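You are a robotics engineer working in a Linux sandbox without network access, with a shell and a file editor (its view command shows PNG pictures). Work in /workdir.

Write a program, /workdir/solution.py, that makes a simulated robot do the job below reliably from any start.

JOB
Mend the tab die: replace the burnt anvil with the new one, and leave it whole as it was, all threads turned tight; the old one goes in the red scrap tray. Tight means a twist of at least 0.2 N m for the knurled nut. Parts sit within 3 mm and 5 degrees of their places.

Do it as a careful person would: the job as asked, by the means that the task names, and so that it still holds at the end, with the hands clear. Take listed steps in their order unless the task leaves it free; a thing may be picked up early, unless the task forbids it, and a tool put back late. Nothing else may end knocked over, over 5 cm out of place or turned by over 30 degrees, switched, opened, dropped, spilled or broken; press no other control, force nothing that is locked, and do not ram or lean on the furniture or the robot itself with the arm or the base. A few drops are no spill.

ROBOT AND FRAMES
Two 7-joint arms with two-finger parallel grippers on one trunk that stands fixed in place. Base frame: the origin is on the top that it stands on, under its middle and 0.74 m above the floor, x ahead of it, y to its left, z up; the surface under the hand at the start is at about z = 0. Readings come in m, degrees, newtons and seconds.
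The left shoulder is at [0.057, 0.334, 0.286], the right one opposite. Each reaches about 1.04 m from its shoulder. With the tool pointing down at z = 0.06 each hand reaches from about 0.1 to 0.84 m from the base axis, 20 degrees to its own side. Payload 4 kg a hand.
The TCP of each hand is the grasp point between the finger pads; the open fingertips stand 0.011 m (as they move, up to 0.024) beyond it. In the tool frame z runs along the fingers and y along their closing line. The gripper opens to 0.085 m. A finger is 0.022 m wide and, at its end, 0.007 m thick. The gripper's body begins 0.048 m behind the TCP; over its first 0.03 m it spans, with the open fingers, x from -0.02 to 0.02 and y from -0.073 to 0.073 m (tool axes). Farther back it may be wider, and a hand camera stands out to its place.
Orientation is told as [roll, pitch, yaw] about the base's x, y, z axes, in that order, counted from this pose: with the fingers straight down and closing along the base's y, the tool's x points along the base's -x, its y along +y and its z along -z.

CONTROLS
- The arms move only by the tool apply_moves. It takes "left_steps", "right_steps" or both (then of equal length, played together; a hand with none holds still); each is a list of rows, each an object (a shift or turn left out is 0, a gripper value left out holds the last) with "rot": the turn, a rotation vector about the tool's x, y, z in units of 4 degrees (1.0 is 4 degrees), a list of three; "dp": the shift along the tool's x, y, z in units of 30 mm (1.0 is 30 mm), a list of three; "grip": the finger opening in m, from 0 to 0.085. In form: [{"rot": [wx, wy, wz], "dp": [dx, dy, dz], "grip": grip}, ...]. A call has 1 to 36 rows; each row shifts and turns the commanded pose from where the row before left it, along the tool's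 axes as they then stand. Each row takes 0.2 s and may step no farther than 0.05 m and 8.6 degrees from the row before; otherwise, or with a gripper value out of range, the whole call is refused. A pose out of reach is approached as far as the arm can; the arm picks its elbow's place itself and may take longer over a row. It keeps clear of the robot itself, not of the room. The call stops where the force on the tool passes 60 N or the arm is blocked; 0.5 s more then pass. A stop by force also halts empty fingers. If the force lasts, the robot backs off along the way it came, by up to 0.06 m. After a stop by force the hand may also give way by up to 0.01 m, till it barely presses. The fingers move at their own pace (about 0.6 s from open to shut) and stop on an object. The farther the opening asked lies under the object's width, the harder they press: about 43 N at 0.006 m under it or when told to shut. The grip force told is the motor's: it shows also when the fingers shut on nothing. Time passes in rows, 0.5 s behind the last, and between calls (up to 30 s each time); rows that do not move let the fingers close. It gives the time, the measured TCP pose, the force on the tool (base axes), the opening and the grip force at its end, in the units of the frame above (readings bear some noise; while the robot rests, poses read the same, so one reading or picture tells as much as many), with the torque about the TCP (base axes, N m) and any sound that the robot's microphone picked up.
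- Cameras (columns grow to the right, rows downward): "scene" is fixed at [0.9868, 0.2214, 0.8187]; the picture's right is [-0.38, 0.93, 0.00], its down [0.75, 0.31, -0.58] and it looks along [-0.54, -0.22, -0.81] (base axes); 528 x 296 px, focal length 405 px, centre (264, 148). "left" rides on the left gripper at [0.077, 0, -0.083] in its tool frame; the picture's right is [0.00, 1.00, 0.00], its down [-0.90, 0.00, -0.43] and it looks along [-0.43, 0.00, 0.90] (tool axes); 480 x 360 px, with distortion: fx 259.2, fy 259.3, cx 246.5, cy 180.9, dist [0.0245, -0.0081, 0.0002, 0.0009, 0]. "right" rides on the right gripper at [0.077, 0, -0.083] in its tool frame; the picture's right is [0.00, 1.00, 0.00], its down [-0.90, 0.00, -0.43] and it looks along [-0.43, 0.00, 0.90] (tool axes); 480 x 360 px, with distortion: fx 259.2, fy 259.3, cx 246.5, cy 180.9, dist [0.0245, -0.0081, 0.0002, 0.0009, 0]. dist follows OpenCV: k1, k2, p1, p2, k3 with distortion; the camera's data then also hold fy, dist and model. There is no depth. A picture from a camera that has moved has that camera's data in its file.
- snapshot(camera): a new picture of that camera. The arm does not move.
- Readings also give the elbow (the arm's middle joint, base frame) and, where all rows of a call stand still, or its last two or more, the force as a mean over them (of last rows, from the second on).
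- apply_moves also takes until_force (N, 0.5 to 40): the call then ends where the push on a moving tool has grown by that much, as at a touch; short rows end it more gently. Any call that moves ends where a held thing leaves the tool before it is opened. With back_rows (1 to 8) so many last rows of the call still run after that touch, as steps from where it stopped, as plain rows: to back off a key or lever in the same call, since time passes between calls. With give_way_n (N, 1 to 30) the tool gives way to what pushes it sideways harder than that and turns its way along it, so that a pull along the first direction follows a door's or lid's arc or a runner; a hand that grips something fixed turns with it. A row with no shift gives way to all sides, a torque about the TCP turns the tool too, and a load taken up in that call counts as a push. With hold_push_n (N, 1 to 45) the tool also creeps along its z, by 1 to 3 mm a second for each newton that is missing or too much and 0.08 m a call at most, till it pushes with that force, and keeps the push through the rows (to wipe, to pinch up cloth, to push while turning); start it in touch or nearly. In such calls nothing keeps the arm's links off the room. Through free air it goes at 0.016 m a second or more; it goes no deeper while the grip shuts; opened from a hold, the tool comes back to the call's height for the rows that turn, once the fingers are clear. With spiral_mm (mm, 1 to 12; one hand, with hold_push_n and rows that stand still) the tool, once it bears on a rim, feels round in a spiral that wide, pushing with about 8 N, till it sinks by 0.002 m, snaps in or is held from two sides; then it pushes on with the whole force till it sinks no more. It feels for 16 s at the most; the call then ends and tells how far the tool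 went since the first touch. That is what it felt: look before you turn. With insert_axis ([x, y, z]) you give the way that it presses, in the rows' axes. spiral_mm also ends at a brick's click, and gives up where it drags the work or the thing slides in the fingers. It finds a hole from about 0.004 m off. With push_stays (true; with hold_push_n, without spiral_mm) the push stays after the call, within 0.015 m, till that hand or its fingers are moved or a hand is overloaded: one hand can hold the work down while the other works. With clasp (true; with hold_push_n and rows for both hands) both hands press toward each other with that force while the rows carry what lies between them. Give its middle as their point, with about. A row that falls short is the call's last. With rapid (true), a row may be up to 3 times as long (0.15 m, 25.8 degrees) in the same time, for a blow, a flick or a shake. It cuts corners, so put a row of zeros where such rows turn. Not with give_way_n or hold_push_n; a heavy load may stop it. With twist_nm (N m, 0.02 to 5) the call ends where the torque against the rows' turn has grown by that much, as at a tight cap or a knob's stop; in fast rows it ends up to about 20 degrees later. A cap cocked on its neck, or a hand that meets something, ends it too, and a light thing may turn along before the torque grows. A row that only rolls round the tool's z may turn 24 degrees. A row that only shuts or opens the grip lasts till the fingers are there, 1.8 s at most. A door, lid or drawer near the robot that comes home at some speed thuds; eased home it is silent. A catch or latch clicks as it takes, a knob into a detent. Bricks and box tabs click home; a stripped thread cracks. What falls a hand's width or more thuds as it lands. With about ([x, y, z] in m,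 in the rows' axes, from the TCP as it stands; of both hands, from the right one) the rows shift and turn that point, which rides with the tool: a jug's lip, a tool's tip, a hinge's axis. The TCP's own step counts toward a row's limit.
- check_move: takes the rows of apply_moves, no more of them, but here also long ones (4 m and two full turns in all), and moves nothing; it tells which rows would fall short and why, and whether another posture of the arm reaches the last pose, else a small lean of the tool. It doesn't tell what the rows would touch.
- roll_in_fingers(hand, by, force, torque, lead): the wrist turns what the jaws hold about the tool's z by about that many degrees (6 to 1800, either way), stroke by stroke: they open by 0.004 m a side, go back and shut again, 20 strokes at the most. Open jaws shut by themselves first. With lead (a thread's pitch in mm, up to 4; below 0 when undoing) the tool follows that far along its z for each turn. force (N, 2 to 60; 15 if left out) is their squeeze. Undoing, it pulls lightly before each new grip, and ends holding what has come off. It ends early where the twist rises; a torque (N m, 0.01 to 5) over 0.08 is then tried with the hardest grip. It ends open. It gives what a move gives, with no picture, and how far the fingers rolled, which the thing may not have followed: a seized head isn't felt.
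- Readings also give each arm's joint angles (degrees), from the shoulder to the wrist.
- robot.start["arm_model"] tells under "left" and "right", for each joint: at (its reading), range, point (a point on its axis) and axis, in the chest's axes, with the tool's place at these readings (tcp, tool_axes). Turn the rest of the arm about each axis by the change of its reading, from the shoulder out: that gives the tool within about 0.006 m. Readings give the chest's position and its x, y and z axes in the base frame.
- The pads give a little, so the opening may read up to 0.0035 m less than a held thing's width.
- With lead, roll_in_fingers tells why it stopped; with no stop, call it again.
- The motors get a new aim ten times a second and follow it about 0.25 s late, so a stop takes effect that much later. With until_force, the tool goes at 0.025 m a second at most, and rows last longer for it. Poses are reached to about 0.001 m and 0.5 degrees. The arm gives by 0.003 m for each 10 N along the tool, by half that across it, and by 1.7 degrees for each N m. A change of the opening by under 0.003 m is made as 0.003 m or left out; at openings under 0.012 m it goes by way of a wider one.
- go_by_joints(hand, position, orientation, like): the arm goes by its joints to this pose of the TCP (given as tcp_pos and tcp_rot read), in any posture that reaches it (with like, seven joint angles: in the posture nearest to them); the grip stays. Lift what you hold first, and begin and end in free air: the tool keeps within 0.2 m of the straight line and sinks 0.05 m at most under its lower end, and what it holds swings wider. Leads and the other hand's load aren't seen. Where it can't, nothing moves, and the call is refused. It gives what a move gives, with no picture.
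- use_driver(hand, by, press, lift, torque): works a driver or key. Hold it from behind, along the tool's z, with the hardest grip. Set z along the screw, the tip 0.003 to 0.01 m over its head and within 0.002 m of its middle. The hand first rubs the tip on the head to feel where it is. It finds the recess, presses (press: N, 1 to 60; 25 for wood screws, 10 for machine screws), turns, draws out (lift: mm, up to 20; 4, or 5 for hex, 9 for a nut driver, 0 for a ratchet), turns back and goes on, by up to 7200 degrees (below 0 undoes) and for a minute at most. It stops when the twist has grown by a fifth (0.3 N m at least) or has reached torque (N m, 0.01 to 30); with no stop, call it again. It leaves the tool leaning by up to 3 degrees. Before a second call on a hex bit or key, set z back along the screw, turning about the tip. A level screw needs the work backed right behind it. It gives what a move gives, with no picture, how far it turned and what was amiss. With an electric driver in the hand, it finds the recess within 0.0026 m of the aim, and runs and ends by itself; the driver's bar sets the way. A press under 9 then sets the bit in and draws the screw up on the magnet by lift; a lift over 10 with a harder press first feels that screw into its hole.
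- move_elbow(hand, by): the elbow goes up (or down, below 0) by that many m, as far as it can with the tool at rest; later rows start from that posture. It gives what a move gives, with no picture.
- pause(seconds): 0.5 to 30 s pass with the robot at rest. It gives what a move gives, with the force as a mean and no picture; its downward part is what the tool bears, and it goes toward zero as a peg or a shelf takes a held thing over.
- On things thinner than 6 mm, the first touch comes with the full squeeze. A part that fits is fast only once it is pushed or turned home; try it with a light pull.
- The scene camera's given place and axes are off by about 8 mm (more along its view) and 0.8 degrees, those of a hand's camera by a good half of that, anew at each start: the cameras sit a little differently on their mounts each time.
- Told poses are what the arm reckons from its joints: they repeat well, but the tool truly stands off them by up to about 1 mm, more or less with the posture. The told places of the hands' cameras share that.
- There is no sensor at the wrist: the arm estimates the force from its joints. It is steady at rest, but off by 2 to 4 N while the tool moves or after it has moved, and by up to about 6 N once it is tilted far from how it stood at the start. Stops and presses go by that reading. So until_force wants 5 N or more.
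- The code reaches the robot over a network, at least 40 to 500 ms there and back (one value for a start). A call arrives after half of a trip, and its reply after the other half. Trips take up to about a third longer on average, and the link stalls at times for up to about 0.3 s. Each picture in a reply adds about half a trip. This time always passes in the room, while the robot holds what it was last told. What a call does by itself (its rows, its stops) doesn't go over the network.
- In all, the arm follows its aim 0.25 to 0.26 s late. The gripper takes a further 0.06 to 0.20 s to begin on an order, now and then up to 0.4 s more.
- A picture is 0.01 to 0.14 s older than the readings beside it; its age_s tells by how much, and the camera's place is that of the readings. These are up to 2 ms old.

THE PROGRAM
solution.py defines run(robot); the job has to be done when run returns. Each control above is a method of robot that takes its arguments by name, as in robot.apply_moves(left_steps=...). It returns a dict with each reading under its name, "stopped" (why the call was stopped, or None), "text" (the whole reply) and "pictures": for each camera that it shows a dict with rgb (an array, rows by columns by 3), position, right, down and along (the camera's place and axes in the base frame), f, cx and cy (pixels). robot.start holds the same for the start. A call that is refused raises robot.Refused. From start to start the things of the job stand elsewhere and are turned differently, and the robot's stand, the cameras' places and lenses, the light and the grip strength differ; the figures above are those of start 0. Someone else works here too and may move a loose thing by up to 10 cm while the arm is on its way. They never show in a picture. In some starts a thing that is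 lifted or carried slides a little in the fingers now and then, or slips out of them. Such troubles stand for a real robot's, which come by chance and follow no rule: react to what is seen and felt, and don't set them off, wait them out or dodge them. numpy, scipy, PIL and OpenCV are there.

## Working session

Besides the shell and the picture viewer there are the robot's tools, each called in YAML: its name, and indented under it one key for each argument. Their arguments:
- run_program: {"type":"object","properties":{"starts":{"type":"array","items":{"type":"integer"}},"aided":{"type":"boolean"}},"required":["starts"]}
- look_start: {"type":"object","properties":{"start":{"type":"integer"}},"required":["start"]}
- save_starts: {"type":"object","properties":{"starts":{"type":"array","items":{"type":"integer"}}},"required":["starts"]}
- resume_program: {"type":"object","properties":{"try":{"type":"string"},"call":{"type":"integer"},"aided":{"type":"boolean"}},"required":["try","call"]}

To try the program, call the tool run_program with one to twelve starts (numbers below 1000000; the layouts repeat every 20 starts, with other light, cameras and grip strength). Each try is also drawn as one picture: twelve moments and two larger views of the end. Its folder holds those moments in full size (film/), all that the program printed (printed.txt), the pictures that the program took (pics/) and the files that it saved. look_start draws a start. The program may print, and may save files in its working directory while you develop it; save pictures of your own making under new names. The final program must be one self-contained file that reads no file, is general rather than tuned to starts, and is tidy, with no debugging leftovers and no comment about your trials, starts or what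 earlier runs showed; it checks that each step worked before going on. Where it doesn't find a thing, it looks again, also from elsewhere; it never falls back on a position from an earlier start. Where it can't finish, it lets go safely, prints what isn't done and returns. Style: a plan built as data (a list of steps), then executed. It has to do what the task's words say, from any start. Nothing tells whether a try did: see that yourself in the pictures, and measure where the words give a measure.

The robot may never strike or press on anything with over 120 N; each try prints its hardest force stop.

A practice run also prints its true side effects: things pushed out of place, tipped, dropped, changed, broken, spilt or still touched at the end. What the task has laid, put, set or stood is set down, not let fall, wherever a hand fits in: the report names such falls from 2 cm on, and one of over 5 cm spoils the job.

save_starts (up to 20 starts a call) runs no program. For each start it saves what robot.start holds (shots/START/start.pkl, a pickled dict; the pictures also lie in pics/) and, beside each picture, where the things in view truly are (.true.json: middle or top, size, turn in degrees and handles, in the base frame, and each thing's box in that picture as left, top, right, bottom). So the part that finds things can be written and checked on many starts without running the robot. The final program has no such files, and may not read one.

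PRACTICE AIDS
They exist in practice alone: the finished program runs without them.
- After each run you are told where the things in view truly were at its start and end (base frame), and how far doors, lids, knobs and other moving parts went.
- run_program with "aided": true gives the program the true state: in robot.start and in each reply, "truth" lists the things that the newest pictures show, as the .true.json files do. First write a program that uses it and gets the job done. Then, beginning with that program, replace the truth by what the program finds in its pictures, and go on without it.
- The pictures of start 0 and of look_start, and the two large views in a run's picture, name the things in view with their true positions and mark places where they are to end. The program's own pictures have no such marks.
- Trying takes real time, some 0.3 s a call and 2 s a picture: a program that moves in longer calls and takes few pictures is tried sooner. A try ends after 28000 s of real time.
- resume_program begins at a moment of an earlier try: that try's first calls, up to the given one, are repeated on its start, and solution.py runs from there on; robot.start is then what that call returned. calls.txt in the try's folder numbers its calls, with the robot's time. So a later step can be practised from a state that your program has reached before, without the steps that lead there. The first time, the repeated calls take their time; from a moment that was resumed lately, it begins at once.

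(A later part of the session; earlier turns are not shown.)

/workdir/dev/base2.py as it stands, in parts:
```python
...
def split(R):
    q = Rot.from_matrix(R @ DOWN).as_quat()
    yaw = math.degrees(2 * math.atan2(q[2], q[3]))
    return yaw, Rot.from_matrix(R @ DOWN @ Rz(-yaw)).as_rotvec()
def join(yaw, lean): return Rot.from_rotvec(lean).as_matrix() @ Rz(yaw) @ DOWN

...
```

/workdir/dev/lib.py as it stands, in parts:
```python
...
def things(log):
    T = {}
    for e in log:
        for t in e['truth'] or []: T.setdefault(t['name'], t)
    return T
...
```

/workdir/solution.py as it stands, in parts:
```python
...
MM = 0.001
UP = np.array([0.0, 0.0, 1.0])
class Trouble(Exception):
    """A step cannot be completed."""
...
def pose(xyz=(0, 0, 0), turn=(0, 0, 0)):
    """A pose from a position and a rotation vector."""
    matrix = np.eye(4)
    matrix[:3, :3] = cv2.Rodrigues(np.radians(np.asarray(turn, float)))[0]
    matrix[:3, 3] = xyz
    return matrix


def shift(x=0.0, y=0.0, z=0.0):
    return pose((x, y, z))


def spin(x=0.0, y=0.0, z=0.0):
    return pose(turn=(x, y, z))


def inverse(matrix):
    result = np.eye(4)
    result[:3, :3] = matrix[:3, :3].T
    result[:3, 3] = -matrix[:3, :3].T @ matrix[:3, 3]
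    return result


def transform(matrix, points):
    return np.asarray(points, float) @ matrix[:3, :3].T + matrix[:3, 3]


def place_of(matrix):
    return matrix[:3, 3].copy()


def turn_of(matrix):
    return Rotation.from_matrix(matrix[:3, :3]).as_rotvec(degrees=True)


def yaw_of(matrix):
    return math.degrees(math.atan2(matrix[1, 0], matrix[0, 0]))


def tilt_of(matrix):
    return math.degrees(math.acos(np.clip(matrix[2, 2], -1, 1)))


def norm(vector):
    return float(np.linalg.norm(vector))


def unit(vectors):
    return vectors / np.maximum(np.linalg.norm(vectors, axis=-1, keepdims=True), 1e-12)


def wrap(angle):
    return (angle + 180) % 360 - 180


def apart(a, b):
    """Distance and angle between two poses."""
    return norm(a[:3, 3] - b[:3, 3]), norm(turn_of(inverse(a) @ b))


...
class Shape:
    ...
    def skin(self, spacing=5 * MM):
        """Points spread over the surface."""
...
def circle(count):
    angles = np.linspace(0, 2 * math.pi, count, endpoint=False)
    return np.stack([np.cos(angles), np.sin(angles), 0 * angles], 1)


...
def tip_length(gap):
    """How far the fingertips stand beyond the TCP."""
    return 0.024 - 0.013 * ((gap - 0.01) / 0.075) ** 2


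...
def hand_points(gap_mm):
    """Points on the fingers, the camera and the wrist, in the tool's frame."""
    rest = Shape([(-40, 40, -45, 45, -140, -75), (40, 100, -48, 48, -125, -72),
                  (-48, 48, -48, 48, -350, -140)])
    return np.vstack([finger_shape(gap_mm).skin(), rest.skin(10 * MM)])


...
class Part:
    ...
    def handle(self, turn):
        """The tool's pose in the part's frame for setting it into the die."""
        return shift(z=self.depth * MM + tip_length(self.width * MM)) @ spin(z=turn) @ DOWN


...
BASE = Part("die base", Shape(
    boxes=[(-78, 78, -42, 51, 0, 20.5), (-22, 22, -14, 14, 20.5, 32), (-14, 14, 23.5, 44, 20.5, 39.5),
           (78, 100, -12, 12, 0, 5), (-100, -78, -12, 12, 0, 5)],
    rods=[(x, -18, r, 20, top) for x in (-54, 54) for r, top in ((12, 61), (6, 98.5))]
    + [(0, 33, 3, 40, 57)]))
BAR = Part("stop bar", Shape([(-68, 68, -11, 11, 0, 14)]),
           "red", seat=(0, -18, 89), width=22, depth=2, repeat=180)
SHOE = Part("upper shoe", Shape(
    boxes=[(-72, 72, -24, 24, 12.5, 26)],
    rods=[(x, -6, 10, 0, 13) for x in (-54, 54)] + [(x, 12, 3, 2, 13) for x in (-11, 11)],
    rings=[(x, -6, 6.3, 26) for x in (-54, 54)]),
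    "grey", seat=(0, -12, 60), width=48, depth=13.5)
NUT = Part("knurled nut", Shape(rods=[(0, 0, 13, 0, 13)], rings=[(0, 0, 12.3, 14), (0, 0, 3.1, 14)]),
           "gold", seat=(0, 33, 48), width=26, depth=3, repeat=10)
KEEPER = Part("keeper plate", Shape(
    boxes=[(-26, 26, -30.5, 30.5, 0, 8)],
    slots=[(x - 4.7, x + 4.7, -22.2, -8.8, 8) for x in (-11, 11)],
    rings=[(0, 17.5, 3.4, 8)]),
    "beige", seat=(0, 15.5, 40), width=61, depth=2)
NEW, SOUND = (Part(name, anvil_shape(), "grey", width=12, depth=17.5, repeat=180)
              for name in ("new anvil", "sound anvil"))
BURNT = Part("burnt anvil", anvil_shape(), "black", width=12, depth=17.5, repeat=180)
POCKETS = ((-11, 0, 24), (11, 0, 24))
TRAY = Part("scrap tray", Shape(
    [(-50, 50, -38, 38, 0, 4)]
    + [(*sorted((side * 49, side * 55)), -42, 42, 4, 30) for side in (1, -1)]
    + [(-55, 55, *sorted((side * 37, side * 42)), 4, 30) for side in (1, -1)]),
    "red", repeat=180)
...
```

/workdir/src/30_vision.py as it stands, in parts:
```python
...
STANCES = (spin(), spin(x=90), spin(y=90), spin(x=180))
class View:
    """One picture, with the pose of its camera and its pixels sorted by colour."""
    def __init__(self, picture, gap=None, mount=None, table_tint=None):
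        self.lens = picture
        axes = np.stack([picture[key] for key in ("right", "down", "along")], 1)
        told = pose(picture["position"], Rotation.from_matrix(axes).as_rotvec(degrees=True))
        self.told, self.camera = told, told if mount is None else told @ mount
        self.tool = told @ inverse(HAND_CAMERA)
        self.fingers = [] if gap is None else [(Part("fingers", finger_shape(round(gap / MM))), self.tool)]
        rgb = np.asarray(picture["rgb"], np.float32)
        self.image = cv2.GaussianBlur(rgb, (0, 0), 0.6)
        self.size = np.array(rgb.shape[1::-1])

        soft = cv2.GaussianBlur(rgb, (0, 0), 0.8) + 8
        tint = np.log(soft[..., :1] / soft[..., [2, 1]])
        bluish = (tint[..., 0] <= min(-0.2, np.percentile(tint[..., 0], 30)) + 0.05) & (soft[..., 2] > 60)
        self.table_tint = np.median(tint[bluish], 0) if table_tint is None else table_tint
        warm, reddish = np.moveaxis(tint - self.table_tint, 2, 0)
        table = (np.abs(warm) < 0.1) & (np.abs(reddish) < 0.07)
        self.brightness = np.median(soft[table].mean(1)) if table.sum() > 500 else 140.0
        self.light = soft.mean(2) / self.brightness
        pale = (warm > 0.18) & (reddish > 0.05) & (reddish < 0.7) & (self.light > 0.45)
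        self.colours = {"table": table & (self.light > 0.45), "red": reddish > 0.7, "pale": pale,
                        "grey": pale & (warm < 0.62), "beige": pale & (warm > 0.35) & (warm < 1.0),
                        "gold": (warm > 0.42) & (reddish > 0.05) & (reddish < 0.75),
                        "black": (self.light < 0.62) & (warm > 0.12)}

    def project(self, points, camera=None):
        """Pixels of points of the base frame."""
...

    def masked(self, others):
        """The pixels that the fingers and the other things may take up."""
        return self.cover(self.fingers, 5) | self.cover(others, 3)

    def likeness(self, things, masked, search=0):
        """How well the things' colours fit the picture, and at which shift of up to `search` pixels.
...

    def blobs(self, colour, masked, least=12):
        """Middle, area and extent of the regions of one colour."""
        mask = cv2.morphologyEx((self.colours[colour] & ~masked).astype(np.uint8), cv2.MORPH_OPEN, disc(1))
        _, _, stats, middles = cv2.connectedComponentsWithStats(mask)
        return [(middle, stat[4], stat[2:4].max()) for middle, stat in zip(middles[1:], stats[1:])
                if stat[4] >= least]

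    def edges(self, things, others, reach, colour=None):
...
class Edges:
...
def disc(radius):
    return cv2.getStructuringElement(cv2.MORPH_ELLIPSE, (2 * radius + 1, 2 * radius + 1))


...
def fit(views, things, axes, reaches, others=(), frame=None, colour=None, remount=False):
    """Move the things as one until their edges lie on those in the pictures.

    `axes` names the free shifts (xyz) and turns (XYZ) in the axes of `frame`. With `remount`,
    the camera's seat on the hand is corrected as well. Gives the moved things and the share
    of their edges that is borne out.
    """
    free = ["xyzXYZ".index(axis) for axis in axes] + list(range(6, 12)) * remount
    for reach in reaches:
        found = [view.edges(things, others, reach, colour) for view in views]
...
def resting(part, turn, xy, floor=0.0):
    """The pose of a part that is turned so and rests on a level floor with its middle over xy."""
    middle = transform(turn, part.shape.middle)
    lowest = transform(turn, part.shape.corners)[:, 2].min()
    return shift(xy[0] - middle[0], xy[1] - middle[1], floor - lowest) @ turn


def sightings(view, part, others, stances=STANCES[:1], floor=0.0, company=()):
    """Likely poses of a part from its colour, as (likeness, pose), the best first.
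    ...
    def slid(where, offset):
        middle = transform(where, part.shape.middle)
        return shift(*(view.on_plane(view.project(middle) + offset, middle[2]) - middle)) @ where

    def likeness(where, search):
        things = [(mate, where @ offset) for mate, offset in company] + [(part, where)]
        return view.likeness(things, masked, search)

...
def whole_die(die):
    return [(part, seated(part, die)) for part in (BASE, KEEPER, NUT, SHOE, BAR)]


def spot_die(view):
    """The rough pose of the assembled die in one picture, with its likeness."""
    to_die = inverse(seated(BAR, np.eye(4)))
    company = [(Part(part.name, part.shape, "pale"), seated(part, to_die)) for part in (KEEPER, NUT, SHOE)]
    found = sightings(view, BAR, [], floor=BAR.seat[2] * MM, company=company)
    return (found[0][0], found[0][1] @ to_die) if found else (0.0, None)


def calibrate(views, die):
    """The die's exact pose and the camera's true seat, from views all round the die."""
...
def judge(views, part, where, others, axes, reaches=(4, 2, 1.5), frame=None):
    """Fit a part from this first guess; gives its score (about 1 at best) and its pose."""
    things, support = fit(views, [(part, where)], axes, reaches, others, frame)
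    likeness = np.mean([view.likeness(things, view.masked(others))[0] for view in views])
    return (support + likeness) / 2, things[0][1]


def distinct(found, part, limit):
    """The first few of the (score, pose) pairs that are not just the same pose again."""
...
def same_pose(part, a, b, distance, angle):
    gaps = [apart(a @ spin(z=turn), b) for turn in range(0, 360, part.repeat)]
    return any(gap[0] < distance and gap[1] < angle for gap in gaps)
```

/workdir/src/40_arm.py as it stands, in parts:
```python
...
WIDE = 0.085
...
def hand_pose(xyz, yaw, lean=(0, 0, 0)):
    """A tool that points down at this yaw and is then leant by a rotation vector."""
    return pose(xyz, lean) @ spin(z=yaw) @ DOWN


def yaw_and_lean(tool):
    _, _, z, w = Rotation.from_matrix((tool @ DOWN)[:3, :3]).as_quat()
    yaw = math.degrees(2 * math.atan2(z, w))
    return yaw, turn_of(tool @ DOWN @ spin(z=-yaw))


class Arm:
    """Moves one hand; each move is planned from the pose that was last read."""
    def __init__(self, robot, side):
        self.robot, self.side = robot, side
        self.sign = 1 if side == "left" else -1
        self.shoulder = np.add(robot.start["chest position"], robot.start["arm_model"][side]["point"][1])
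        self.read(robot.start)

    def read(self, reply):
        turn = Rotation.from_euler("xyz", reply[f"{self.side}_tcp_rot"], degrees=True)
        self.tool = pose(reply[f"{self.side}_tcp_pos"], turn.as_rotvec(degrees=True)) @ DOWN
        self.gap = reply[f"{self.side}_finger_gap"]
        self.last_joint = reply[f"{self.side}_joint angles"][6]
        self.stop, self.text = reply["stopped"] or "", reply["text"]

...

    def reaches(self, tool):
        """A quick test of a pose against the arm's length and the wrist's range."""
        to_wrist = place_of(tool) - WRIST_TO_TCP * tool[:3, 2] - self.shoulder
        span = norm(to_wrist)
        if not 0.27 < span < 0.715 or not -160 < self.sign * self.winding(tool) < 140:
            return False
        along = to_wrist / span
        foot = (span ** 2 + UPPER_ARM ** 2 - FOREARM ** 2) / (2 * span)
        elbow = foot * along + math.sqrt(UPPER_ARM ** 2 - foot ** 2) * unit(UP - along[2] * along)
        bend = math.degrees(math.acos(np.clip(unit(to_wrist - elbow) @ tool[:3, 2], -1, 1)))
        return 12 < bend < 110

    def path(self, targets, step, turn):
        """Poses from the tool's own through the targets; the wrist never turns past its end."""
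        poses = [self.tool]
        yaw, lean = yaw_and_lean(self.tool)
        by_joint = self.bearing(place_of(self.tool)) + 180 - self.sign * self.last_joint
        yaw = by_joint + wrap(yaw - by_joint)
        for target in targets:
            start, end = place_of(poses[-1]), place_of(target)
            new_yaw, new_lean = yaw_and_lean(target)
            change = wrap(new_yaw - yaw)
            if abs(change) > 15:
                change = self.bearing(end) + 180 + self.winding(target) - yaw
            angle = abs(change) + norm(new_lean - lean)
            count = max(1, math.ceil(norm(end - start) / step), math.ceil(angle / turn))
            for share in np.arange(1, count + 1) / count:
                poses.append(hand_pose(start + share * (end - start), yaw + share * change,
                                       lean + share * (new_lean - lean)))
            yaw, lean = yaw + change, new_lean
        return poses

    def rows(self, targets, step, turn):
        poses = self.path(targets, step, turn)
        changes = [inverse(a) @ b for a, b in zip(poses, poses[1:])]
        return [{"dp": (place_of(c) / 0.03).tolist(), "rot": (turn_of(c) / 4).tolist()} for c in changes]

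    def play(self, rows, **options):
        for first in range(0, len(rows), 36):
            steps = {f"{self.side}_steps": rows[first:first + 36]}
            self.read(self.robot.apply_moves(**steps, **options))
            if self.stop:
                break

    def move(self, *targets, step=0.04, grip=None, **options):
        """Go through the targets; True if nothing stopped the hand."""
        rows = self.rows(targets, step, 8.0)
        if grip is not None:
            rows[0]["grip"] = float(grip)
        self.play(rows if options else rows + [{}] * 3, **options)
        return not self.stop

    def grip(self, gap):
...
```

```bash
cd /workdir; python - <<'E'
s=open('src/30_vision.py').read()
s=s.replace('''    def blobs(self, colour, masked, least=12):
        """Middle, area and extent of the regions of one colour."""
        mask = cv2.morphologyEx((self.colours[colour] & ~masked).astype(np.uint8), cv2.MORPH_OPEN, disc(1))
        _, _, stats, middles = cv2.connectedComponentsWithStats(mask)
        return [(middle, stat[4], stat[2:4].max()) for middle, stat in zip(middles[1:], stats[1:])
                if stat[4] >= least]
''','''    def blobs(self, colour, masked):
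        """Middle, area and extent of the regions of one colour."""
        mask = cv2.morphologyEx((self.colours[colour] & ~masked).astype(np.uint8), cv2.MORPH_OPEN, disc(1))
        _, _, stats, middles = cv2.connectedComponentsWithStats(mask)
        return [(middle, stat[4], stat[2:4].max()) for middle, stat in zip(middles[1:], stats[1:]) if stat[4] >= 12]

    def share(self, colour, points, masked):
        """Which share of the points that are in sight has this colour (None if too few are)."""
        u, v = np.round(self.project(points)).astype(int).T
        inside = (u >= 0) & (v >= 0) & (u < self.size[0]) & (v < self.size[1])
        u, v = u[inside], v[inside]
        seen = self.colours[colour][v, u][~masked[v, u]]
        return seen.mean() if len(seen) >= 0.15 * len(points) else None
''')
s=s.replace('''"black": (self.light < 0.62) & (warm > 0.12)}''','''"black": (self.light < 0.62) & (warm > 0.12) & (reddish > 0.05) & (reddish < 0.8)}''')
s=s.replace('''    likeness = np.mean([view.likeness(things, view.masked(others))[0] for view in views])
    return (support + likeness) / 2, things[0][1]''','''    likeness = []
    for view in views:
        masked, cover = view.masked(others), view.cover(things)
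        in_sight = (cover & ~masked).sum() / max(view.area(things), 1)
        likeness.append(view.likeness(things, masked)[0] / max(in_sight, 0.3))
    return (support + np.mean(likeness)) / 2, things[0][1]''')
s=s.replace('''    def masked(self, others):''','''    def area(self, things):
        """How many pixels the things take up, also beyond the picture's border."""
        return self.cover(things, 0, -self.size, 3 * self.size).sum()

    def masked(self, others):''')
open('src/30_vision.py','w').write(s)

s=open('src/40_arm.py').read()
a=s.index("    def path(self"); 
s=s[:a]+'''    def path(self, targets, step, turn):
        """Poses from the tool's own through the targets, with a short rest at each.

        The wrist turns the way that does not lead past its end.
        """
        poses = [self.tool]
        yaw, lean = yaw_and_lean(self.tool)
        by_joint = self.bearing(place_of(self.tool)) + 180 - self.sign * self.last_joint
        yaw = by_joint + wrap(yaw - by_joint)
        for target in targets:
            start, end = place_of(poses[-1]), place_of(target)
            new_yaw, new_lean = yaw_and_lean(target)
            change = wrap(new_yaw - yaw)
            if abs(change) > 15:
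                change = self.bearing(end) + 180 + self.winding(target) - yaw
            angle = abs(change) + norm(new_lean - lean)
            count = max(1, math.ceil(norm(end - start) / step), math.ceil(angle / turn))
            for share in np.r_[1:count + 1, count, count] / count:
                poses.append(hand_pose(start + share * (end - start), yaw + share * change,
                                       lean + share * (new_lean - lean)))
            yaw, lean = yaw + change, new_lean
        return poses

    def rows(self, targets, step, turn):
        poses = self.path(targets, step, turn)
        changes = [inverse(a) @ b for a, b in zip(poses, poses[1:])]
        return [{"dp": (place_of(c) / 0.03).tolist(), "rot": (turn_of(c) / 4).tolist()} for c in changes]

    def can_follow(self, targets):
        """Ask the robot whether it could go through the targets."""
        rows = [row for row in self.rows(targets, 0.15, 30) if norm(row["dp"] + row["rot"]) > 1e-6]
        try:
            return "fall short" not in self.robot.check_move(**{f"{self.side}_steps": rows[:36]})["text"]
        except self.robot.Refused:
            return False

    def play(self, rows, **options):
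        self.heard = ""
        for first in range(0, len(rows), 36):
            self.read(self.robot.apply_moves(**{f"{self.side}_steps": rows[first:first + 36]}, **options))
            if self.stop:
                break

    def move(self, *targets, step=0.04, grip=None, **options):
        """Go through the targets; True if the hand has arrived."""
        rows = self.rows(targets, step, 8.0)
        if grip is not None:
            rows[0]["grip"] = float(grip)
        self.play(rows, **options)
        distance, angle = apart(self.tool, targets[-1])
        if not self.stop and distance < 1.2 * MM and angle < 0.8:
            self.tool = targets[-1]
        return not self.stop and distance < 6 * MM and angle < 3

    def grip(self, gap):
        tool = self.tool
        self.play([{"grip": float(gap)}])
        if not self.stop and apart(tool, self.tool)[0] < 1.2 * MM:
            self.tool = tool

    def roll(self, angle, **options):
        self.read(self.robot.roll_in_fingers(hand=self.side, by=angle, **options))

    def fold_away(self):
        """Lift the hand and draw it back in front of its own shoulder."""
        self.move(lifted(self.tool, 0.48 - self.tool[2, 3]))
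        place = self.shoulder + [0.30, -0.054 * self.sign, 0.21]
        try:
            self.read(self.robot.go_by_joints(hand=self.side, position=place.tolist(),
                                              orientation=[0, 0, 60 * self.sign], like=[10, 10, 0, 70, 0, 100, 100]))
        except self.robot.Refused:
            print(f"The {self.side} hand stays where it is, lifted.")
'''
s=s.replace('''        self.stop, self.text = reply["stopped"] or "", reply["text"]''','''        self.stop = reply["stopped"] or ""
        self.heard += " ".join(line for line in reply["text"].splitlines() if "heard" in line)''')
s=s.replace('''        self.read(robot.start)''','''        self.heard = ""
        self.read(robot.start)''')
s=s.replace('''def yaw_and_lean(tool):''','''def lifted(where, height):
    return shift(z=height) @ where


def yaw_and_lean(tool):''')
s=s.replace('''    def reaches(self, tool):''','''    def pointing(self, xyz, winding=0.0, lean=0.0):
        """The tool at a place, with the wrist so wound, and pointing outward by `lean`."""
        bearing = self.bearing(xyz)
        return hand_pose(xyz, bearing + 180 + winding, transform(spin(z=bearing), [0, -lean, 0]))

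    def reaches(self, tool):''')
open('src/40_arm.py','w').write(s)
E
cat > src/50_bench.py <<'E'


# ---------------------------------------------------------------------------
# The bench: what is known to be where, and where there is room
# ---------------------------------------------------------------------------

class Bench:
    """The poses of the things at rest, and a map of the table top that was seen bare."""

    CELL, CELLS = 2 * MM, 600

    def __init__(self, middle):
        self.places = {}
        self.corner = middle[:2] - self.CELL * self.CELLS / 2
        columns, rows = np.meshgrid(np.arange(self.CELLS), np.arange(self.CELLS))
        self.ground = np.c_[self.corner + self.CELL * np.c_[columns.ravel(), rows.ravel()], 0 * rows.ravel()]
        self.bare = np.zeros((self.CELLS, self.CELLS), np.uint8)

    def others(self, *parts):
        return [(part, where) for part, where in self.places.items() if part not in parts]

    def cells(self, points):
        return np.clip(np.round((points[:, :2] - self.corner) / self.CELL), 0, self.CELLS - 1).astype(np.int32)

    def lookup(self, grid, points):
        columns, rows = self.cells(points).T
        return grid[rows, columns]

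    def note(self, view):
        """Mark what the view shows of the bare table; small blue patches are pictures or mirrors."""
        _, labels, stats, _ = cv2.connectedComponentsWithStats(view.colours["table"].astype(np.uint8))
        areas = np.r_[0, stats[1:, 4]]
        table = (areas > max(0.25 * areas.max(), 5000))[labels].astype(np.uint8)
        pixels = view.project(self.ground).reshape(self.CELLS, self.CELLS, 2).astype(np.float32)
        self.bare |= cv2.remap(table, pixels, None, cv2.INTER_NEAREST)

    def put(self, part, where):
        """Record a thing; from now on its shape stands for it on the map."""
        self.places[part] = where
        footprint = np.zeros_like(self.bare)
        for solid in part.shape.solids:
            cv2.fillConvexPoly(footprint, cv2.convexHull(self.cells(transform(where, solid))), 1)
        self.bare |= cv2.dilate(footprint, disc(4))

    def relief(self, *without):
        """Heights over the table. What was never seen bare counts as a steep, high hill."""
        unknown = cv2.morphologyEx(1 - self.bare, cv2.MORPH_OPEN, disc(1))
        heights = np.minimum(cv2.distanceTransform(unknown, cv2.DIST_L2, 3) * self.CELL * 2.5, 0.28)
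        for part, where in self.others(*without):
            for solid in part.shape.solids:
                corners, top = transform(where, solid), np.zeros_like(heights)
                cv2.fillConvexPoly(top, cv2.convexHull(self.cells(corners)), corners[:, 2].max())
                heights = np.maximum(heights, top)
        return cv2.dilate(heights, disc(2))

    def headroom(self, relief, points):
        return (points[:, 2] - self.lookup(relief, points)).min()

    def open_places(self, footprint, near, without):
        """Places for a footprint (points round its middle) on the bare table, the best first."""
        room = cv2.distanceTransform((self.relief(without) <= 0).astype(np.uint8), cv2.DIST_L2, 3) * self.CELL
        ranked = []
        for offset in itertools.product(np.arange(-0.3, 0.31, 0.015), repeat=2):
            xy = near[:2] + offset
            least = self.lookup(room, footprint[:, :2] + xy).min()
            if least > 0.012:
                ranked.append((norm(offset) - 4 * min(least, 0.035), xy))
        return [xy for _, xy in sorted(ranked, key=lambda item: item[0])]
E
cat > src/60_job.py <<'E'


# ---------------------------------------------------------------------------
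# Ways to hold a part
# ---------------------------------------------------------------------------

@dataclass
class Grasp:
    tool: np.ndarray    # the tool's pose in the part's frame
    width: float

    @property
    def opening(self):
        return self.width + 0.016


def handles(part):
    """The grasps with which a part goes into the die and out of it."""
    turns = range(0, 360, 15) if part is NUT else (180, 0)
    return [Grasp(part.handle(turn), part.width * MM) for turn in turns]


def side_grasps(part, where):
    """Grasps of a part's body, whichever way it lies, each with the tool's pitch for setting it down.

    First come those that turn the part a quarter towards upright, then those that only shift it.
    """
    body, corners = (transform(where, points) for points in (part.shape.solids[0], part.shape.corners))
    pitches = [(-30, 60), (60, -30), (-36, 54), (54, -36), (0, 0), (20, 20), (-20, -20), (35, 35)]
    for (before, after), axis, side in itertools.product(pitches, where[:3, :3].T, (1, -1)):
        width = np.ptp(body @ axis)
        if abs(axis[2]) > 0.3 or width > 0.066:
            continue
        level = hand_pose((0, 0, 0), math.degrees(math.atan2(-side * axis[0], side * axis[1])))
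        tool = level @ spin(y=before)
        up_after = (tool @ spin(y=-after) @ inverse(level))[:3, 2]
        droop = [2.5 * MM + 11 * MM * abs(math.sin(math.radians(pitch))) for pitch in (before, after)]
        tips = body.mean(0)
        tips[2] = max(body[:, 2].min() + 2.5 * MM, corners[:, 2].min() + droop[0])
        if before != after:
            if up_after @ where[:3, 2] < where[2, 2] + 0.8:
                continue
            tips += up_after * max(0, (corners @ up_after).min() + droop[1] - tips @ up_after)
        yield Grasp(inverse(where) @ shift(*tips) @ tool @ shift(z=-tip_length(width)), width), after


# ---------------------------------------------------------------------------
# The job
# ---------------------------------------------------------------------------

NUT_PITCH, NUT_STROKE, NUT_TORQUE = 1.0, 230, 0.45
SURVEY = [(0, 0.26, -0.05, 0.0), (-110, 0.22, -0.03, 0.07), (-55, 0.17, 0.0, -0.05),
          (0, 0.19, -0.01, 0.07), (55, 0.17, 0.0, 0.05), (110, 0.22, -0.03, -0.07)]


class Job:
    def __init__(self, robot):
        self.robot = robot
        self.arm = self.bench = self.die = self.mount = self.table_tint = None
        self.held = self.grasp = None
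        self.views, self.seats, self.out_of_reach = [], {}, []

    # -- moving ---------------------------------------------------------------

    def load(self, gap=None):
        """Points on the hand and on what it holds, in the tool's frame."""
        points = hand_points(round((self.arm.gap if gap is None else gap) / MM))
        if self.held is None:
            return points
        return np.vstack([points, transform(inverse(self.grasp.tool), self.held.shape.skin())])

    def check_hold(self):
        if self.held and ("left the tool" in self.arm.stop or self.arm.gap < self.grasp.width - 4.5 * MM):
            part, self.held = self.held, None
            self.lost_over = place_of(self.arm.tool)
            self.bench.places[part] = self.taken_from
            raise Trouble(f"the {part.name} slipped out of the fingers")

    def move(self, *targets, **options):
        arrived = self.arm.move(*targets, **options)
        self.check_hold()
        return arrived

    def hover(self, target, gap=None, margin=0.01):
        """Go over everything to the target, or as near above it as leaves the margin."""
        arm, relief = self.arm, self.bench.relief()
        points = np.vstack([self.load(), self.load(gap)])
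        needed = [tool[2, 3] + margin - self.bench.headroom(relief, transform(tool, points))
                  for tool in arm.path([target], 0.008, 5)]
        end = lifted(target, max(0, needed[-1] - target[2, 3]))
        stops = [lifted(tool, max(0, max(needed) - tool[2, 3])) for tool in (arm.tool, end)]
        route = [stop for stop, base in zip(stops, (arm.tool, end)) if stop[2, 3] > base[2, 3] + MM] + [end]
        if not self.move(*route, step=0.025 if self.held else 0.04, grip=gap):
            self.out_of_reach.append(target)
            raise Trouble(f"the hand did not get there ({arm.stop or 'out of reach'})")

    def feel_down(self, target, beyond, force):
        """Go straight down to the target and on by `beyond`, until a touch. Gives the height left over it."""
        self.move(shift(*(place_of(target) - place_of(self.arm.tool))[:2]) @ self.level_with(target), step=0.01)
        self.move(lifted(target, -beyond), step=0.002, until_force=force)
        return self.arm.tool[2, 3] - target[2, 3]

    def level_with(self, target):
        tool = target.copy()
        tool[:3, 3] = place_of(self.arm.tool)
        return tool

    def rise(self, height):
        return self.move(lifted(self.arm.tool, height), step=0.008)

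    def fits(self, tool, gap, relief):
        """Whether the hand can come straight down to this pose."""
        return (self.arm.reaches(tool) and self.arm.reaches(lifted(tool, 0.04))
                and self.bench.headroom(relief, transform(tool, self.load(gap))) > -0.5 * MM
                and not any(same_pose(BASE, tool, other, 0.03, 8) for other in self.out_of_reach))

    # -- looking --------------------------------------------------------------

    def look(self):
        picture = self.robot.snapshot(camera=self.arm.side)["pictures"][self.arm.side]
        view = View(picture, self.arm.gap, self.mount, self.table_tint)
        if apart(view.tool, self.arm.tool)[0] < 3 * MM:
            self.arm.tool = view.tool
        if self.mount is not None:
            self.bench.note(view)
        self.views = self.views[-7:] + [view]
        return view

    def look_at(self, xyz, winding=0.0, distance=0.12):
        """A picture of a place from above, with the hand leaning if the place is far or near."""
        for lean, unwind in itertools.product((0, 10, -10, 20, 30, 40), (1, 0.5, 0)):
            tool = self.arm.pointing(xyz, winding * unwind, lean) @ shift(x=0.1 * distance - 0.012, z=-distance)
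            if self.arm.reaches(tool):
                self.hover(tool, None if self.held else WIDE, margin=0.02)
                return self.look()
        raise Trouble("the place is out of the hand camera's reach")

    def in_view(self, view, *without):
        """The things that can hide or be mistaken for others in a view."""
        held = [(self.held, view.tool @ inverse(self.grasp.tool))] if self.held and self.held not in without else []
        return self.bench.others(*without) + held

    def survey(self):
        """Find the die, bring the nearer hand over it, and measure it from all sides."""
        pictures = self.robot.start["pictures"] if self.arm is None else {}
        score, die = 0, None
        for camera in ("scene", "left", "right"):
            picture = pictures.get(camera) or self.robot.snapshot(camera=camera)["pictures"][camera]
            score, die = max((score, die), spot_die(View(picture)), key=lambda found: found[0])
            if score > 0.55:
                break
        if self.arm is None:
            middle = place_of(die) if score > 0.35 else np.array([0.5, 0.01, 0.0])
            self.arm, spare = sorted((Arm(self.robot, side) for side in ("left", "right")),
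                                     key=lambda arm: norm(arm.shoulder - middle))
            spare.fold_away()
        die = self.sweep_for_die(die if score > 0.35 else None)
        self.mount, self.views = None, []
        for winding, height, x, y in SURVEY:
            tool = self.arm.pointing(place_of(die) + UP * height, winding) @ shift(-x, -y)
            if self.arm.reaches(tool) and self.move(tool):
                self.look()
        if len(self.views) < 4:
            raise Trouble("the die cannot be seen from enough sides")
        self.die, mount, support = calibrate(self.views, die)
        if support < 0.5:
            raise Trouble("the pictures do not agree on where the die is")
        self.mount, self.table_tint = mount, self.views[0].table_tint
        self.bench = Bench(place_of(self.die))
        for view in self.views:
            self.bench.note(view)
        self.seats = {part: where for part, where in whole_die(self.die)}
        self.assign_pockets(0)
        for part in (BASE, BURNT, SOUND, KEEPER, NUT, SHOE, BAR):
            self.bench.put(part, self.seats[part])

    def sweep_for_die(self, rough):
        """The die's pose from the hand camera, high over its rough place or else over the whole bench."""
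        places = [] if rough is None else [place_of(rough)]
        places += [self.arm.shoulder * [1, 1, 0] + transform(spin(z=-self.arm.sign * bearing), [0.48, 0, 0])
                   for bearing in (0, 30, -30)]
        for place in places:
            tool = self.arm.pointing(place + UP * 0.30) @ shift(0.04)
            if self.move(tool, grip=WIDE):
                score, die = spot_die(self.look())
                if score > 0.45:
                    return die
        raise Trouble("the die is nowhere to be seen")

    def assign_pockets(self, burnt):
        self.seats[BURNT] = self.seats[NEW] = self.die @ shift(*np.multiply(POCKETS[burnt], MM))
        self.seats[SOUND] = self.die @ shift(*np.multiply(POCKETS[1 - burnt], MM))

    def tell_anvils_apart(self):
        """The burnt anvil is the one with the dark top."""
        top = np.array(list(itertools.product((-2, 0, 2), (-3, 0, 3), [27.5])))
        for winding in (0, 60, -60):
            view = self.look_at(transform(self.die, [0, 0, 0.05]), winding, 0.1)
            pixels = [view.project(transform(self.die, (top + pocket) * MM)).round().astype(int) for pocket in POCKETS]
            light = [np.median(view.light[v, u]) for u, v in map(np.transpose, pixels)]
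            if min(light) < 0.6 * max(light):
                self.assign_pockets(int(np.argmin(light)))
                for part in (BURNT, SOUND):
                    self.bench.put(part, self.seats[part])
                return
        raise Trouble("neither anvil looks burnt")

    def find(self, part):
        """Measure where a part is now. If it is not where it was, look about for it."""
        tried = []
        for guess in self.leads(part):
            if not any(norm(guess - other) < 0.02 for other in tried):
                tried.append(guess)
                where = self.inspect(part, guess)
                if where is not None:
                    self.bench.put(part, where)
                    return where
        raise Trouble(f"the {part.name} is nowhere to be seen")

    def leads(self, part):
        """Places worth a close look: the last known, then those seen in ever more pictures."""
        middle = place_of(self.die)
        last = self.bench.places.get(part)
        if last is not None:
            yield transform(last, part.shape.middle)
        yield from self.glimpses(part, self.views if last is None else self.views[-1:])
        places = [middle if last is None else place_of(last) * [1, 1, 0], middle]
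        places += [transform(self.die, 0.17 * side) for side in circle(6)]
        for place, winding in zip(places, itertools.cycle((0, 90, -90))):
            if 0.25 < norm((place - self.arm.shoulder)[:2]) < 0.85:
                yield from self.glimpses(part, [self.look_at(place, winding, 0.25)])

    def glimpses(self, part, views):
        found = [item for view in views
                 for item in sightings(view, part, self.in_view(view, part), self.stances(part))[:8]]
        middles = [transform(where, part.shape.middle) for score, where in sorted(found, key=lambda item: -item[0])
                   if score > 0.25]
        return [middle for middle in middles if norm(middle - place_of(self.die)) < 0.38]

    def stances(self, part):
        return STANCES if part in (NEW, BURNT) else STANCES[:1]

    def inspect(self, part, guess):
        """Look closely at a place; gives the part's pose if it is there."""
        last = self.bench.places.get(part)
        winding = 0 if last is None or part is NUT else self.arm.winding(last @ part.handle(180))
        distance = 0.16 if part is TRAY else 0.12
        views = [self.look_at(guess, winding if abs(winding) < 90 else wrap(winding + 180), distance)]
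        others = self.in_view(views[0], part)
        if last is not None:
            score, where = judge(views, part, last, others, "xyZ")
            if score > 0.55 and apart(where, last)[0] < 2 * MM and part not in (NEW, BURNT):
                return where
        starts = [] if last is None else [(1, last)]
        starts += sightings(views[0], part, others, self.stances(part))
        starts = [item for item in starts if norm(transform(item[1], part.shape.middle) - guess) < 0.04]
        if starts and part in (NEW, BURNT):
            views += [self.look_at(guess, winding, distance) for winding in (-70, 70)]
        found = [judge(views, part, where, others, "xyZ") for _, where in distinct(starts, part, 10)]
        score, where = max(found, key=lambda item: item[0], default=(0, None))
        return where if score > 0.5 else None

    def check_grasp(self):
        """Measure how the held part sits in the fingers, in which it may have slid."""
        view, part = self.look(), self.held
        others, found = self.bench.others(), []
        for x, z, pitch in [(0, 0, 0), (0, 4, 0), (4, 0, 0), (-4, 0, 0), (0, 0, 8), (0, 0, -8), (0, 8, 0),
                            (8, 0, 0), (-8, 0, 0)]:
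            slide = pose((x * MM, 0, z * MM), (0, pitch, 0))
            found.append(judge([view], part, view.tool @ slide @ inverse(self.grasp.tool), others, "xzY",
                               (6, 3, 1.5), view.tool))
        score, where = max(found, key=lambda item: item[0])
        if score < 0.3:
            raise Trouble(f"the {part.name} cannot be made out in the fingers")
        self.grasp = Grasp(inverse(where) @ view.tool, self.grasp.width)
        return view

    # -- taking and setting down ------------------------------------------------

    def come_over(self, part, grasp):
        """Bring the open fingers round a part, after a last look at it from just above."""
        where = self.bench.places[part]
        tool = where @ grasp.tool
        top = transform(where, part.shape.corners)[:, 2].max()
        tips = transform(tool, self.load(grasp.opening))[:, 2].min()
        self.hover(lifted(tool, top - tips + 0.008), grasp.opening, margin=0.004)
        score, seen = judge([self.look()], part, where, self.bench.others(part), "xyZ", (3, 1.5))
        if score < 0.4 or not same_pose(part, seen, where, 3 * MM, 8):
            raise Trouble(f"the {part.name} is no longer where it was")
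        if part is NUT:
            seen = shift(*(place_of(seen) - place_of(where))) @ where
        if self.feel_down(seen @ grasp.tool, 0, 10) > 2 * MM:
            raise Trouble(f"the fingers met something beside the {part.name}")
        return seen

    def take(self, part, grasp):
        where = self.come_over(part, grasp)
        self.arm.grip(0)
        if abs(self.arm.gap - grasp.width) > 3.5 * MM:
            raise Trouble(f"the fingers did not shut on the {part.name}")
        self.hold(part, Grasp(inverse(where) @ self.arm.tool, grasp.width))

    def hold(self, part, grasp):
        self.held, self.grasp, self.taken_from = part, grasp, self.bench.places.pop(part)
        if not self.rise(0.02):
            raise Trouble(f"the {part.name} does not come free")

    def release(self, where):
        part, self.held = self.held, None
        self.arm.grip(self.grasp.opening)
        self.bench.put(part, where)
        self.rise(0.035)

    def set_down(self, goal, on_table=True):
        """Set the held part down at the goal, if the pictures show the right ground there."""
        ring = transform(goal, self.held.shape.skin(3 * MM)) * [1, 1, 0]
        ring = np.vstack([ring + 0.008 * side for side in circle(4)])

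        def check_ground(view):
            bare = view.share("table", ring, view.cover(view.fingers + self.in_view(view)[-1:], 6))
            if bare is not None and (bare < 0.7 if on_table else bare > 0.25):
                raise Trouble("the place to set it down has changed")

        self.hover(lifted(goal @ self.grasp.tool, 0.025))
        check_ground(self.check_grasp())
        if abs(self.feel_down(goal @ self.grasp.tool, 0.006, 8)) > 2.5 * MM or not on_table:
            check_ground(self.check_grasp())
            if transform(self.arm.tool @ inverse(self.grasp.tool), self.held.shape.corners)[:, 2].min() > 0.008:
                raise Trouble(f"the {self.held.name} met something on its way down")
        self.release(goal)

    def table_place(self, part, grasp, tools):
        """A free place on the table for a part so held, with the tool turned like one of `tools`."""
        relief = self.bench.relief(part)
        for tool in tools:
            turn = resting(part, tool @ inverse(grasp.tool), (0, 0))
            hand = transform(turn @ grasp.tool, hand_points(round(grasp.opening / MM)))
            footprint = np.vstack([transform(turn, part.shape.skin(0.01)), hand[hand[:, 2] < 0.03][::10]])
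            for xy in self.bench.open_places(footprint, place_of(self.die), part)[:300]:
                goal = shift(*xy) @ turn
                if 0.33 < norm(xy - self.arm.shoulder[:2]) < 0.68 and self.fits(goal @ grasp.tool, grasp.opening, relief):
                    yield goal
                    break

    def park(self):
        """Stand the held part on the table, turned as it is in the die."""
        tools = [self.seat_for(self.held, self.grasp, 0) @ self.grasp.tool]
        goal = next(self.table_place(self.held, self.grasp, tools), None)
        if goal is None:
            raise Trouble(f"there is no room for the {self.held.name}")
        self.set_down(goal)

    def seat_for(self, part, grasp, winding):
        """Of a part's equal seats in the die, the one at which the wrist is wound nearest to this."""
        seats = [self.seats[part] @ spin(z=turn) for turn in range(0, 360, part.repeat)]
        return min(seats, key=lambda seat: abs(self.arm.winding(seat @ grasp.tool) - winding))

    def fetch(self, part):
        """Take a part by a handle, after shifting it or standing it up if that is needed."""
        for _ in range(4):
            where, relief = self.find(part), self.bench.relief(part)
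            grasps = [grasp for grasp in handles(part) if tilt_of(where) < 20
                      and (self.in_seat(part, 0.008) or self.fits(where @ grasp.tool, grasp.opening, relief))
                      and self.arm.reaches(where @ grasp.tool)
                      and self.arm.reaches(self.seat_for(part, grasp, 0) @ grasp.tool)]
            if grasps:
                return self.take(part, min(grasps, key=lambda grasp: abs(self.arm.winding(where @ grasp.tool))))
            self.rearrange(part, where, relief)
        raise Trouble(f"the {part.name} cannot be brought into a good position")

    def rearrange(self, part, where, relief):
        """Turn a part towards upright if the hand has room for that, else shift it into the open."""
        for grasp, pitch in side_grasps(part, where):
            pick = where @ grasp.tool
            if not self.fits(pick, grasp.opening, relief):
                continue
            tools = [self.arm.pointing(place_of(self.die), winding) @ spin(y=pitch)
                     for winding in (0, 45, -45, 90, -90)]
            for goal in self.table_place(part, grasp, tools):
                down = goal @ grasp.tool
                if self.arm.can_follow([lifted(pick, 0.05), pick, lifted(pick, 0.1), lifted(down, 0.1), down]):
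                    self.take(part, grasp)
                    return self.set_down(goal)
        raise Trouble(f"the hand finds no way to the {part.name}")

    # -- the steps ----------------------------------------------------------------

    def in_seat(self, part, distance=0.002):
        return part in self.bench.places and same_pose(part, self.bench.places[part], self.seats[part], distance, 6)

    def take_off(self, part):
        """Lift a part off the die and stand it on the table."""
        if self.held is None:
            if self.find(part)[2, 3] < 0.005:
                return
            if part is NUT and self.in_seat(NUT, 0.012):
                self.undo_nut()
            else:
                self.fetch(part)
        self.park()

    def over_stud(self, height, winding):
        return self.arm.pointing(transform(self.seats[NUT], [0, 0, height]), winding)

    def undo_nut(self):
        where, start = self.bench.places[NUT], -self.arm.sign * 0 - NUT_STROKE / 2
        reach = NUT.handle(0)[2, 3]
        height = where[2, 3] - self.seats[NUT][2, 3]
        self.come_over(NUT, Grasp(inverse(where) @ self.over_stud(reach + height, 0), NUT.width * MM))
        for _ in range(16):
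            height = np.clip(self.arm.tool[2, 3] - self.seats[NUT][2, 3] - reach, 0, 0.008)
            self.move(self.over_stud(reach + height, start))
            self.arm.roll(-NUT_STROKE, force=30, lead=-NUT_PITCH)
            if "come off" in self.arm.stop:
                return self.hold(NUT, Grasp(NUT.handle(0), NUT.width * MM))
        raise Trouble("the nut does not come off")

    def scrap(self, part):
        """Put a part down in the tray."""
        if self.held is None:
            self.find(TRAY)
            self.fetch(part)
        tray, relief = self.find(TRAY), self.bench.relief()
        inward = unit((self.arm.shoulder - place_of(tray)) * [1, 1, 0])
        for lean, nearer, winding in itertools.product(range(0, 50, 6), (0, 0.015, 0.028), (0, 35, -35, 70, -70)):
            xy = place_of(tray) + nearer * inward
            goal = resting(part, self.arm.pointing(xy, winding, lean) @ inverse(self.grasp.tool), xy, 4 * MM)
            if self.fits(goal @ self.grasp.tool, self.grasp.opening, relief):
                return self.set_down(goal, on_table=False)
        raise Trouble("the tray is out of reach")

    def lower_into_seat(self, part, winding=0, proud=0.0):
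        """Lower the held part into its seat, or until it stands `proud` of it."""
        for attempt in range(4):
            self.hover(self.seat_for(part, self.grasp, winding) @ self.grasp.tool, margin=0.005)
            self.check_grasp()
            seat = self.seat_for(part, self.grasp, winding)
            left = self.feel_down(seat @ self.grasp.tool, 0.004, 10)
            if left < proud + 1.5 * MM:
                return seat
        raise Trouble(f"the {part.name} does not go into its seat")

    def check_seat(self, part):
        view = self.look_at(transform(self.seats[part], part.shape.middle), self.arm.winding(self.arm.tool), 0.09)
        score, where = judge([view], part, self.bench.places[part], self.bench.others(part), "xyzZ", (3, 2, 1.5))
        self.bench.put(part, where)
        if score < 0.35 or not self.in_seat(part):
            raise Trouble(f"the {part.name} does not sit in its place")
        self.bench.put(part, self.seats[part])

    def refit(self, part):
        if self.held is None:
            self.fetch(part)
        self.release(self.lower_into_seat(part))
        self.check_seat(part)

    def screw_on(self, part):
        reach = part.handle(0)[2, 3]
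        if self.held is None:
            self.fetch(part)
        self.lower_into_seat(part, NUT_STROKE / 2, proud=0.007)
        self.held = None
        self.bench.put(part, self.seats[part])
        for _ in range(16):
            self.arm.roll(NUT_STROKE, force=20, lead=NUT_PITCH, torque=NUT_TORQUE)
            if "torque asked" in self.arm.stop:
                break
            height = np.clip(self.arm.tool[2, 3] - self.seats[NUT][2, 3] - reach, 0, 0.008)
            self.move(self.over_stud(reach + height, NUT_STROKE / 2))
        else:
            raise Trouble("the nut does not get tight")
        self.rise(0.035)
        self.check_seat(part)

    def snap_on(self, part):
        if self.held is None:
            self.fetch(part)
        seat = self.lower_into_seat(part, proud=0.005)
        self.move(lifted(seat @ self.grasp.tool, -0.016), step=0.002, until_force=40)
        self.release(seat)
        self.check_seat(part)

    def stand_clear(self):
        self.look_at(place_of(self.die), 0, 0.25)

    def recover(self):
        """Get the hand into free air, with what it holds."""
        if self.arm is None or self.bench is None:
            return
        if self.held is None:
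            self.arm.grip(min(self.arm.gap + 0.016, WIDE))
        self.arm.move(lifted(self.arm.tool, 0.03), step=0.008)

    def let_go(self):
        pass
E
cat > src/70_plan.py <<'E'


PLAN = [
    ("find the die", Job.survey),
    ("find the new anvil", Job.find, NEW),
    ("find the scrap tray", Job.find, TRAY),
    ("take off the stop bar", Job.take_off, BAR),
    ("take off the upper shoe", Job.take_off, SHOE),
    ("undo the knurled nut", Job.take_off, NUT),
    ("take off the keeper plate", Job.take_off, KEEPER),
    ("tell the burnt anvil from the sound one", Job.tell_anvils_apart),
    ("put the burnt anvil in the scrap tray", Job.scrap, BURNT),
    ("set the new anvil in its pocket", Job.refit, NEW),
    ("put back the keeper plate", Job.refit, KEEPER),
    ("turn the knurled nut tight", Job.screw_on, NUT),
    ("put back the upper shoe", Job.refit, SHOE),
    ("press the stop bar home", Job.snap_on, BAR),
    ("take the hand clear", Job.stand_clear),
]
ATTEMPTS = 5


def attempt(job, title, action, *arguments):
    """Carry out one step, again after any trouble; True once it has worked."""
    for _ in range(ATTEMPTS):
        try:
            action(job, *arguments)
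            return True
        except (Trouble, job.robot.Refused) as trouble:
            print(f"{title}: {trouble}")
            job.recover()
    return False


def run(robot):
    job = Job(robot)
    for index, step in enumerate(PLAN):
        if not attempt(job, *step):
            job.let_go()
            print("Not done: " + "; ".join(title for title, *_ in PLAN[index:]) + ".")
            return
    print("The die is mended.")
E
cat > dev/hooks.py <<'E'


# ---- development hooks (not part of the final program) ----
import pickle as _pk, time as _tm, traceback as _tb, builtins as _bi
_out = open('out.txt', 'w'); _LOG = []; _J = {}
np.set_printoptions(suppress=True, precision=1, linewidth=200)
def _p(*a):
    _out.write(' '.join(map(str, a)) + '\n'); _out.flush()
def print(*a):
    _bi.print(*a); _p('PRINT', *a)
_NAMES = {'upper shoe': 'upper die shoe', 'sound anvil': 'anvil'}
def _terr(part, where):
    for t in _J.get('truth') or []:
        if t['name'] == _NAMES.get(part.name, part.name) and 'centre' in t:
            c = transform(where, (part.shape.corners.min(0) + part.shape.corners.max(0)) / 2)
            return f"err {(c - t['centre']) * 1000} yaw {wrap(2 * (yaw_of(where) - t['yaw'])) / 2:.1f} tilt {tilt_of(where):.1f}/{t['tilt']}"
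    return ''
class _Robot:
    def __init__(s, r): s.r = r; s.start = r.start; s.Refused = r.Refused; s.n = 0
    def __getattr__(s, name):
        def call(**kw):
            r = getattr(s.r, name)(**kw); s.n += 1
            job = _J.get('job'); side = job.arm.side if job and job.arm else 'left'
            if name == 'snapshot':
                _J['truth'] = r.get('truth')
                _LOG.append(dict(tag=_J.get('tag'), pic=list(r['pictures'].values())[0], truth=r.get('truth'), gap=job.arm.gap if job.arm else None,
                                 held=job.held and (job.held.name, job.grasp.tool, job.grasp.width), places={p.name: w for p, w in job.bench.places.items()} if job.bench else {}, mount=job.mount, tint=job.table_tint))
                _p(f'  #{s.n} picture {len(_LOG) - 1}')
            elif name == 'check_move': _p(f'  #{s.n} check', r['text'][:150])
            else:
                opts = {k: v for k, v in kw.items() if 'steps' not in k and k != 'hand'}
                ex = [l for l in r['text'].split('\n') if any(w in l for w in ('heard', 'reach', 'rolled', 'spiral', 'sank'))]
                _p(f'  #{s.n} {name[:5]}', opts or '', np.array(r[side + '_tcp_pos']) * 1000, np.array(r[side + '_tcp_rot']), 'F', np.array(r[side + '_wrist_force']), 'gap', r[side + '_finger_gap'], (r['stopped'] or '')[:90], *ex)
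            return r
        return call
_judge = judge
def judge(views, part, where, others, axes, *a, **k):
    s, w = _judge(views, part, where, others, axes, *a, **k)
    _p(f'    judge {part.name} {axes} n={len(views)} {s:.2f} moved {apart(w, where)[0] * 1000:.1f} {apart(w, where)[1]:.1f}', _terr(part, w))
    return s, w
_cg = Job.check_grasp
def _check_grasp(self):
    g = self.grasp; v = _cg(self); d = inverse(self.grasp.tool) @ g.tool
    _p('    GRASP', self.held.name, 'slide', place_of(d) * 1000, turn_of(d), _terr(self.held, v.tool @ inverse(self.grasp.tool)))
    return v
Job.check_grasp = _check_grasp
_fd = Job.feel_down
def _feel(self, *a):
    r = _fd(self, *a); _p(f'    FEEL left {r * 1000:.1f}'); return r
Job.feel_down = _feel
_att = attempt
def attempt(job, title, *a):
    _J['job'] = job; _J['tag'] = title; _p('STEP', title, f'cpu {_tm.process_time():.0f}')
    return _att(job, title, *a)
_run = run
def run(robot):
    try: _run(_Robot(robot))
    except Exception: _p(_tb.format_exc()); raise
    finally:
        job = _J['job']; _pk.dump(_LOG, open('log.pkl', 'wb'))
        if job.bench: cv2.imwrite('relief.png', np.clip(np.sqrt(job.bench.relief()) * 480, 0, 255).astype(np.uint8)[::-1])
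E
cat > build.sh <<'E'
#!/bin/bash
cd /workdir; cat src/*.py > solution.py
for f in "$@"; do cat dev/$f.py >> solution.py; done
python -m py_compile solution.py && rm -rf __pycache__ && wc -l solution.py
E
chmod +x build.sh; ./build.sh hooks
```

```text
1371 solution.py
```

run_program:
  starts: [3]
  aided: true

```text
start 3: the program ran to its end; ended at 235 s after 124 calls; force stops 0; side effects: none; picture: runs/015_start3/film.png
truly, at the start (base frame, m): new anvil middle [0.474, -0.117, 0.014], turned 171.0 degrees; keeper plate middle [0.55, 0.091, 0.044], turned -180.0 degrees; upper die shoe middle [0.55, 0.063, 0.073], turned -180.0 degrees; knurled nut middle [0.55, 0.108, 0.055], turned -180.0 degrees; stop bar middle [0.55, 0.057, 0.096], turned 180.0 degrees; red scrap tray top [0.765, 0.02, 0.004], turned -177.0 degrees; die leaflet middle [0.524, -0.276, 0.133], turned 174.0 degrees; anvil holder middle [0.4, -0.015, 0.005], turned 180.0 degrees
truly, at the end (base frame, m): new anvil middle [0.474, -0.117, 0.014], turned 171.0 degrees; keeper plate middle [0.55, 0.091, 0.044], turned -180.0 degrees; upper die shoe middle [0.55, 0.063, 0.073], turned -180.0 degrees; knurled nut middle [0.55, 0.108, 0.055], turned -180.0 degrees; stop bar middle [0.55, 0.057, 0.096], turned 180.0 degrees; red scrap tray top [0.765, 0.02, 0.004], turned -177.0 degrees; die leaflet middle [0.524, -0.276, 0.133], turned 174.0 degrees; scrap tray middle [0.765, 0.02, 0.015], turned -177.0 degrees; anvil holder middle [0.4, -0.015, 0.005], turned 180.0 degrees
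take off the stop bar: the stop bar is nowhere to be seen
take off the stop bar: the stop bar is nowhere to be seen
take off the stop bar: the stop bar is nowhere to be seen
take off the stop bar: the stop bar is nowhere to be seen
take off the stop bar: the stop bar is nowhere to be seen
Not done: take off the stop bar; take off the upper shoe; undo the knurled nut; take off the keeper plate; tell the burnt anvil from the sound one; put the burnt anvil in the scrap tray; set the new anvil in its pocket; put back the keeper plate; turn the knurled nut tight; put back the upper shoe; press the stop bar home; take the hand clear.
```

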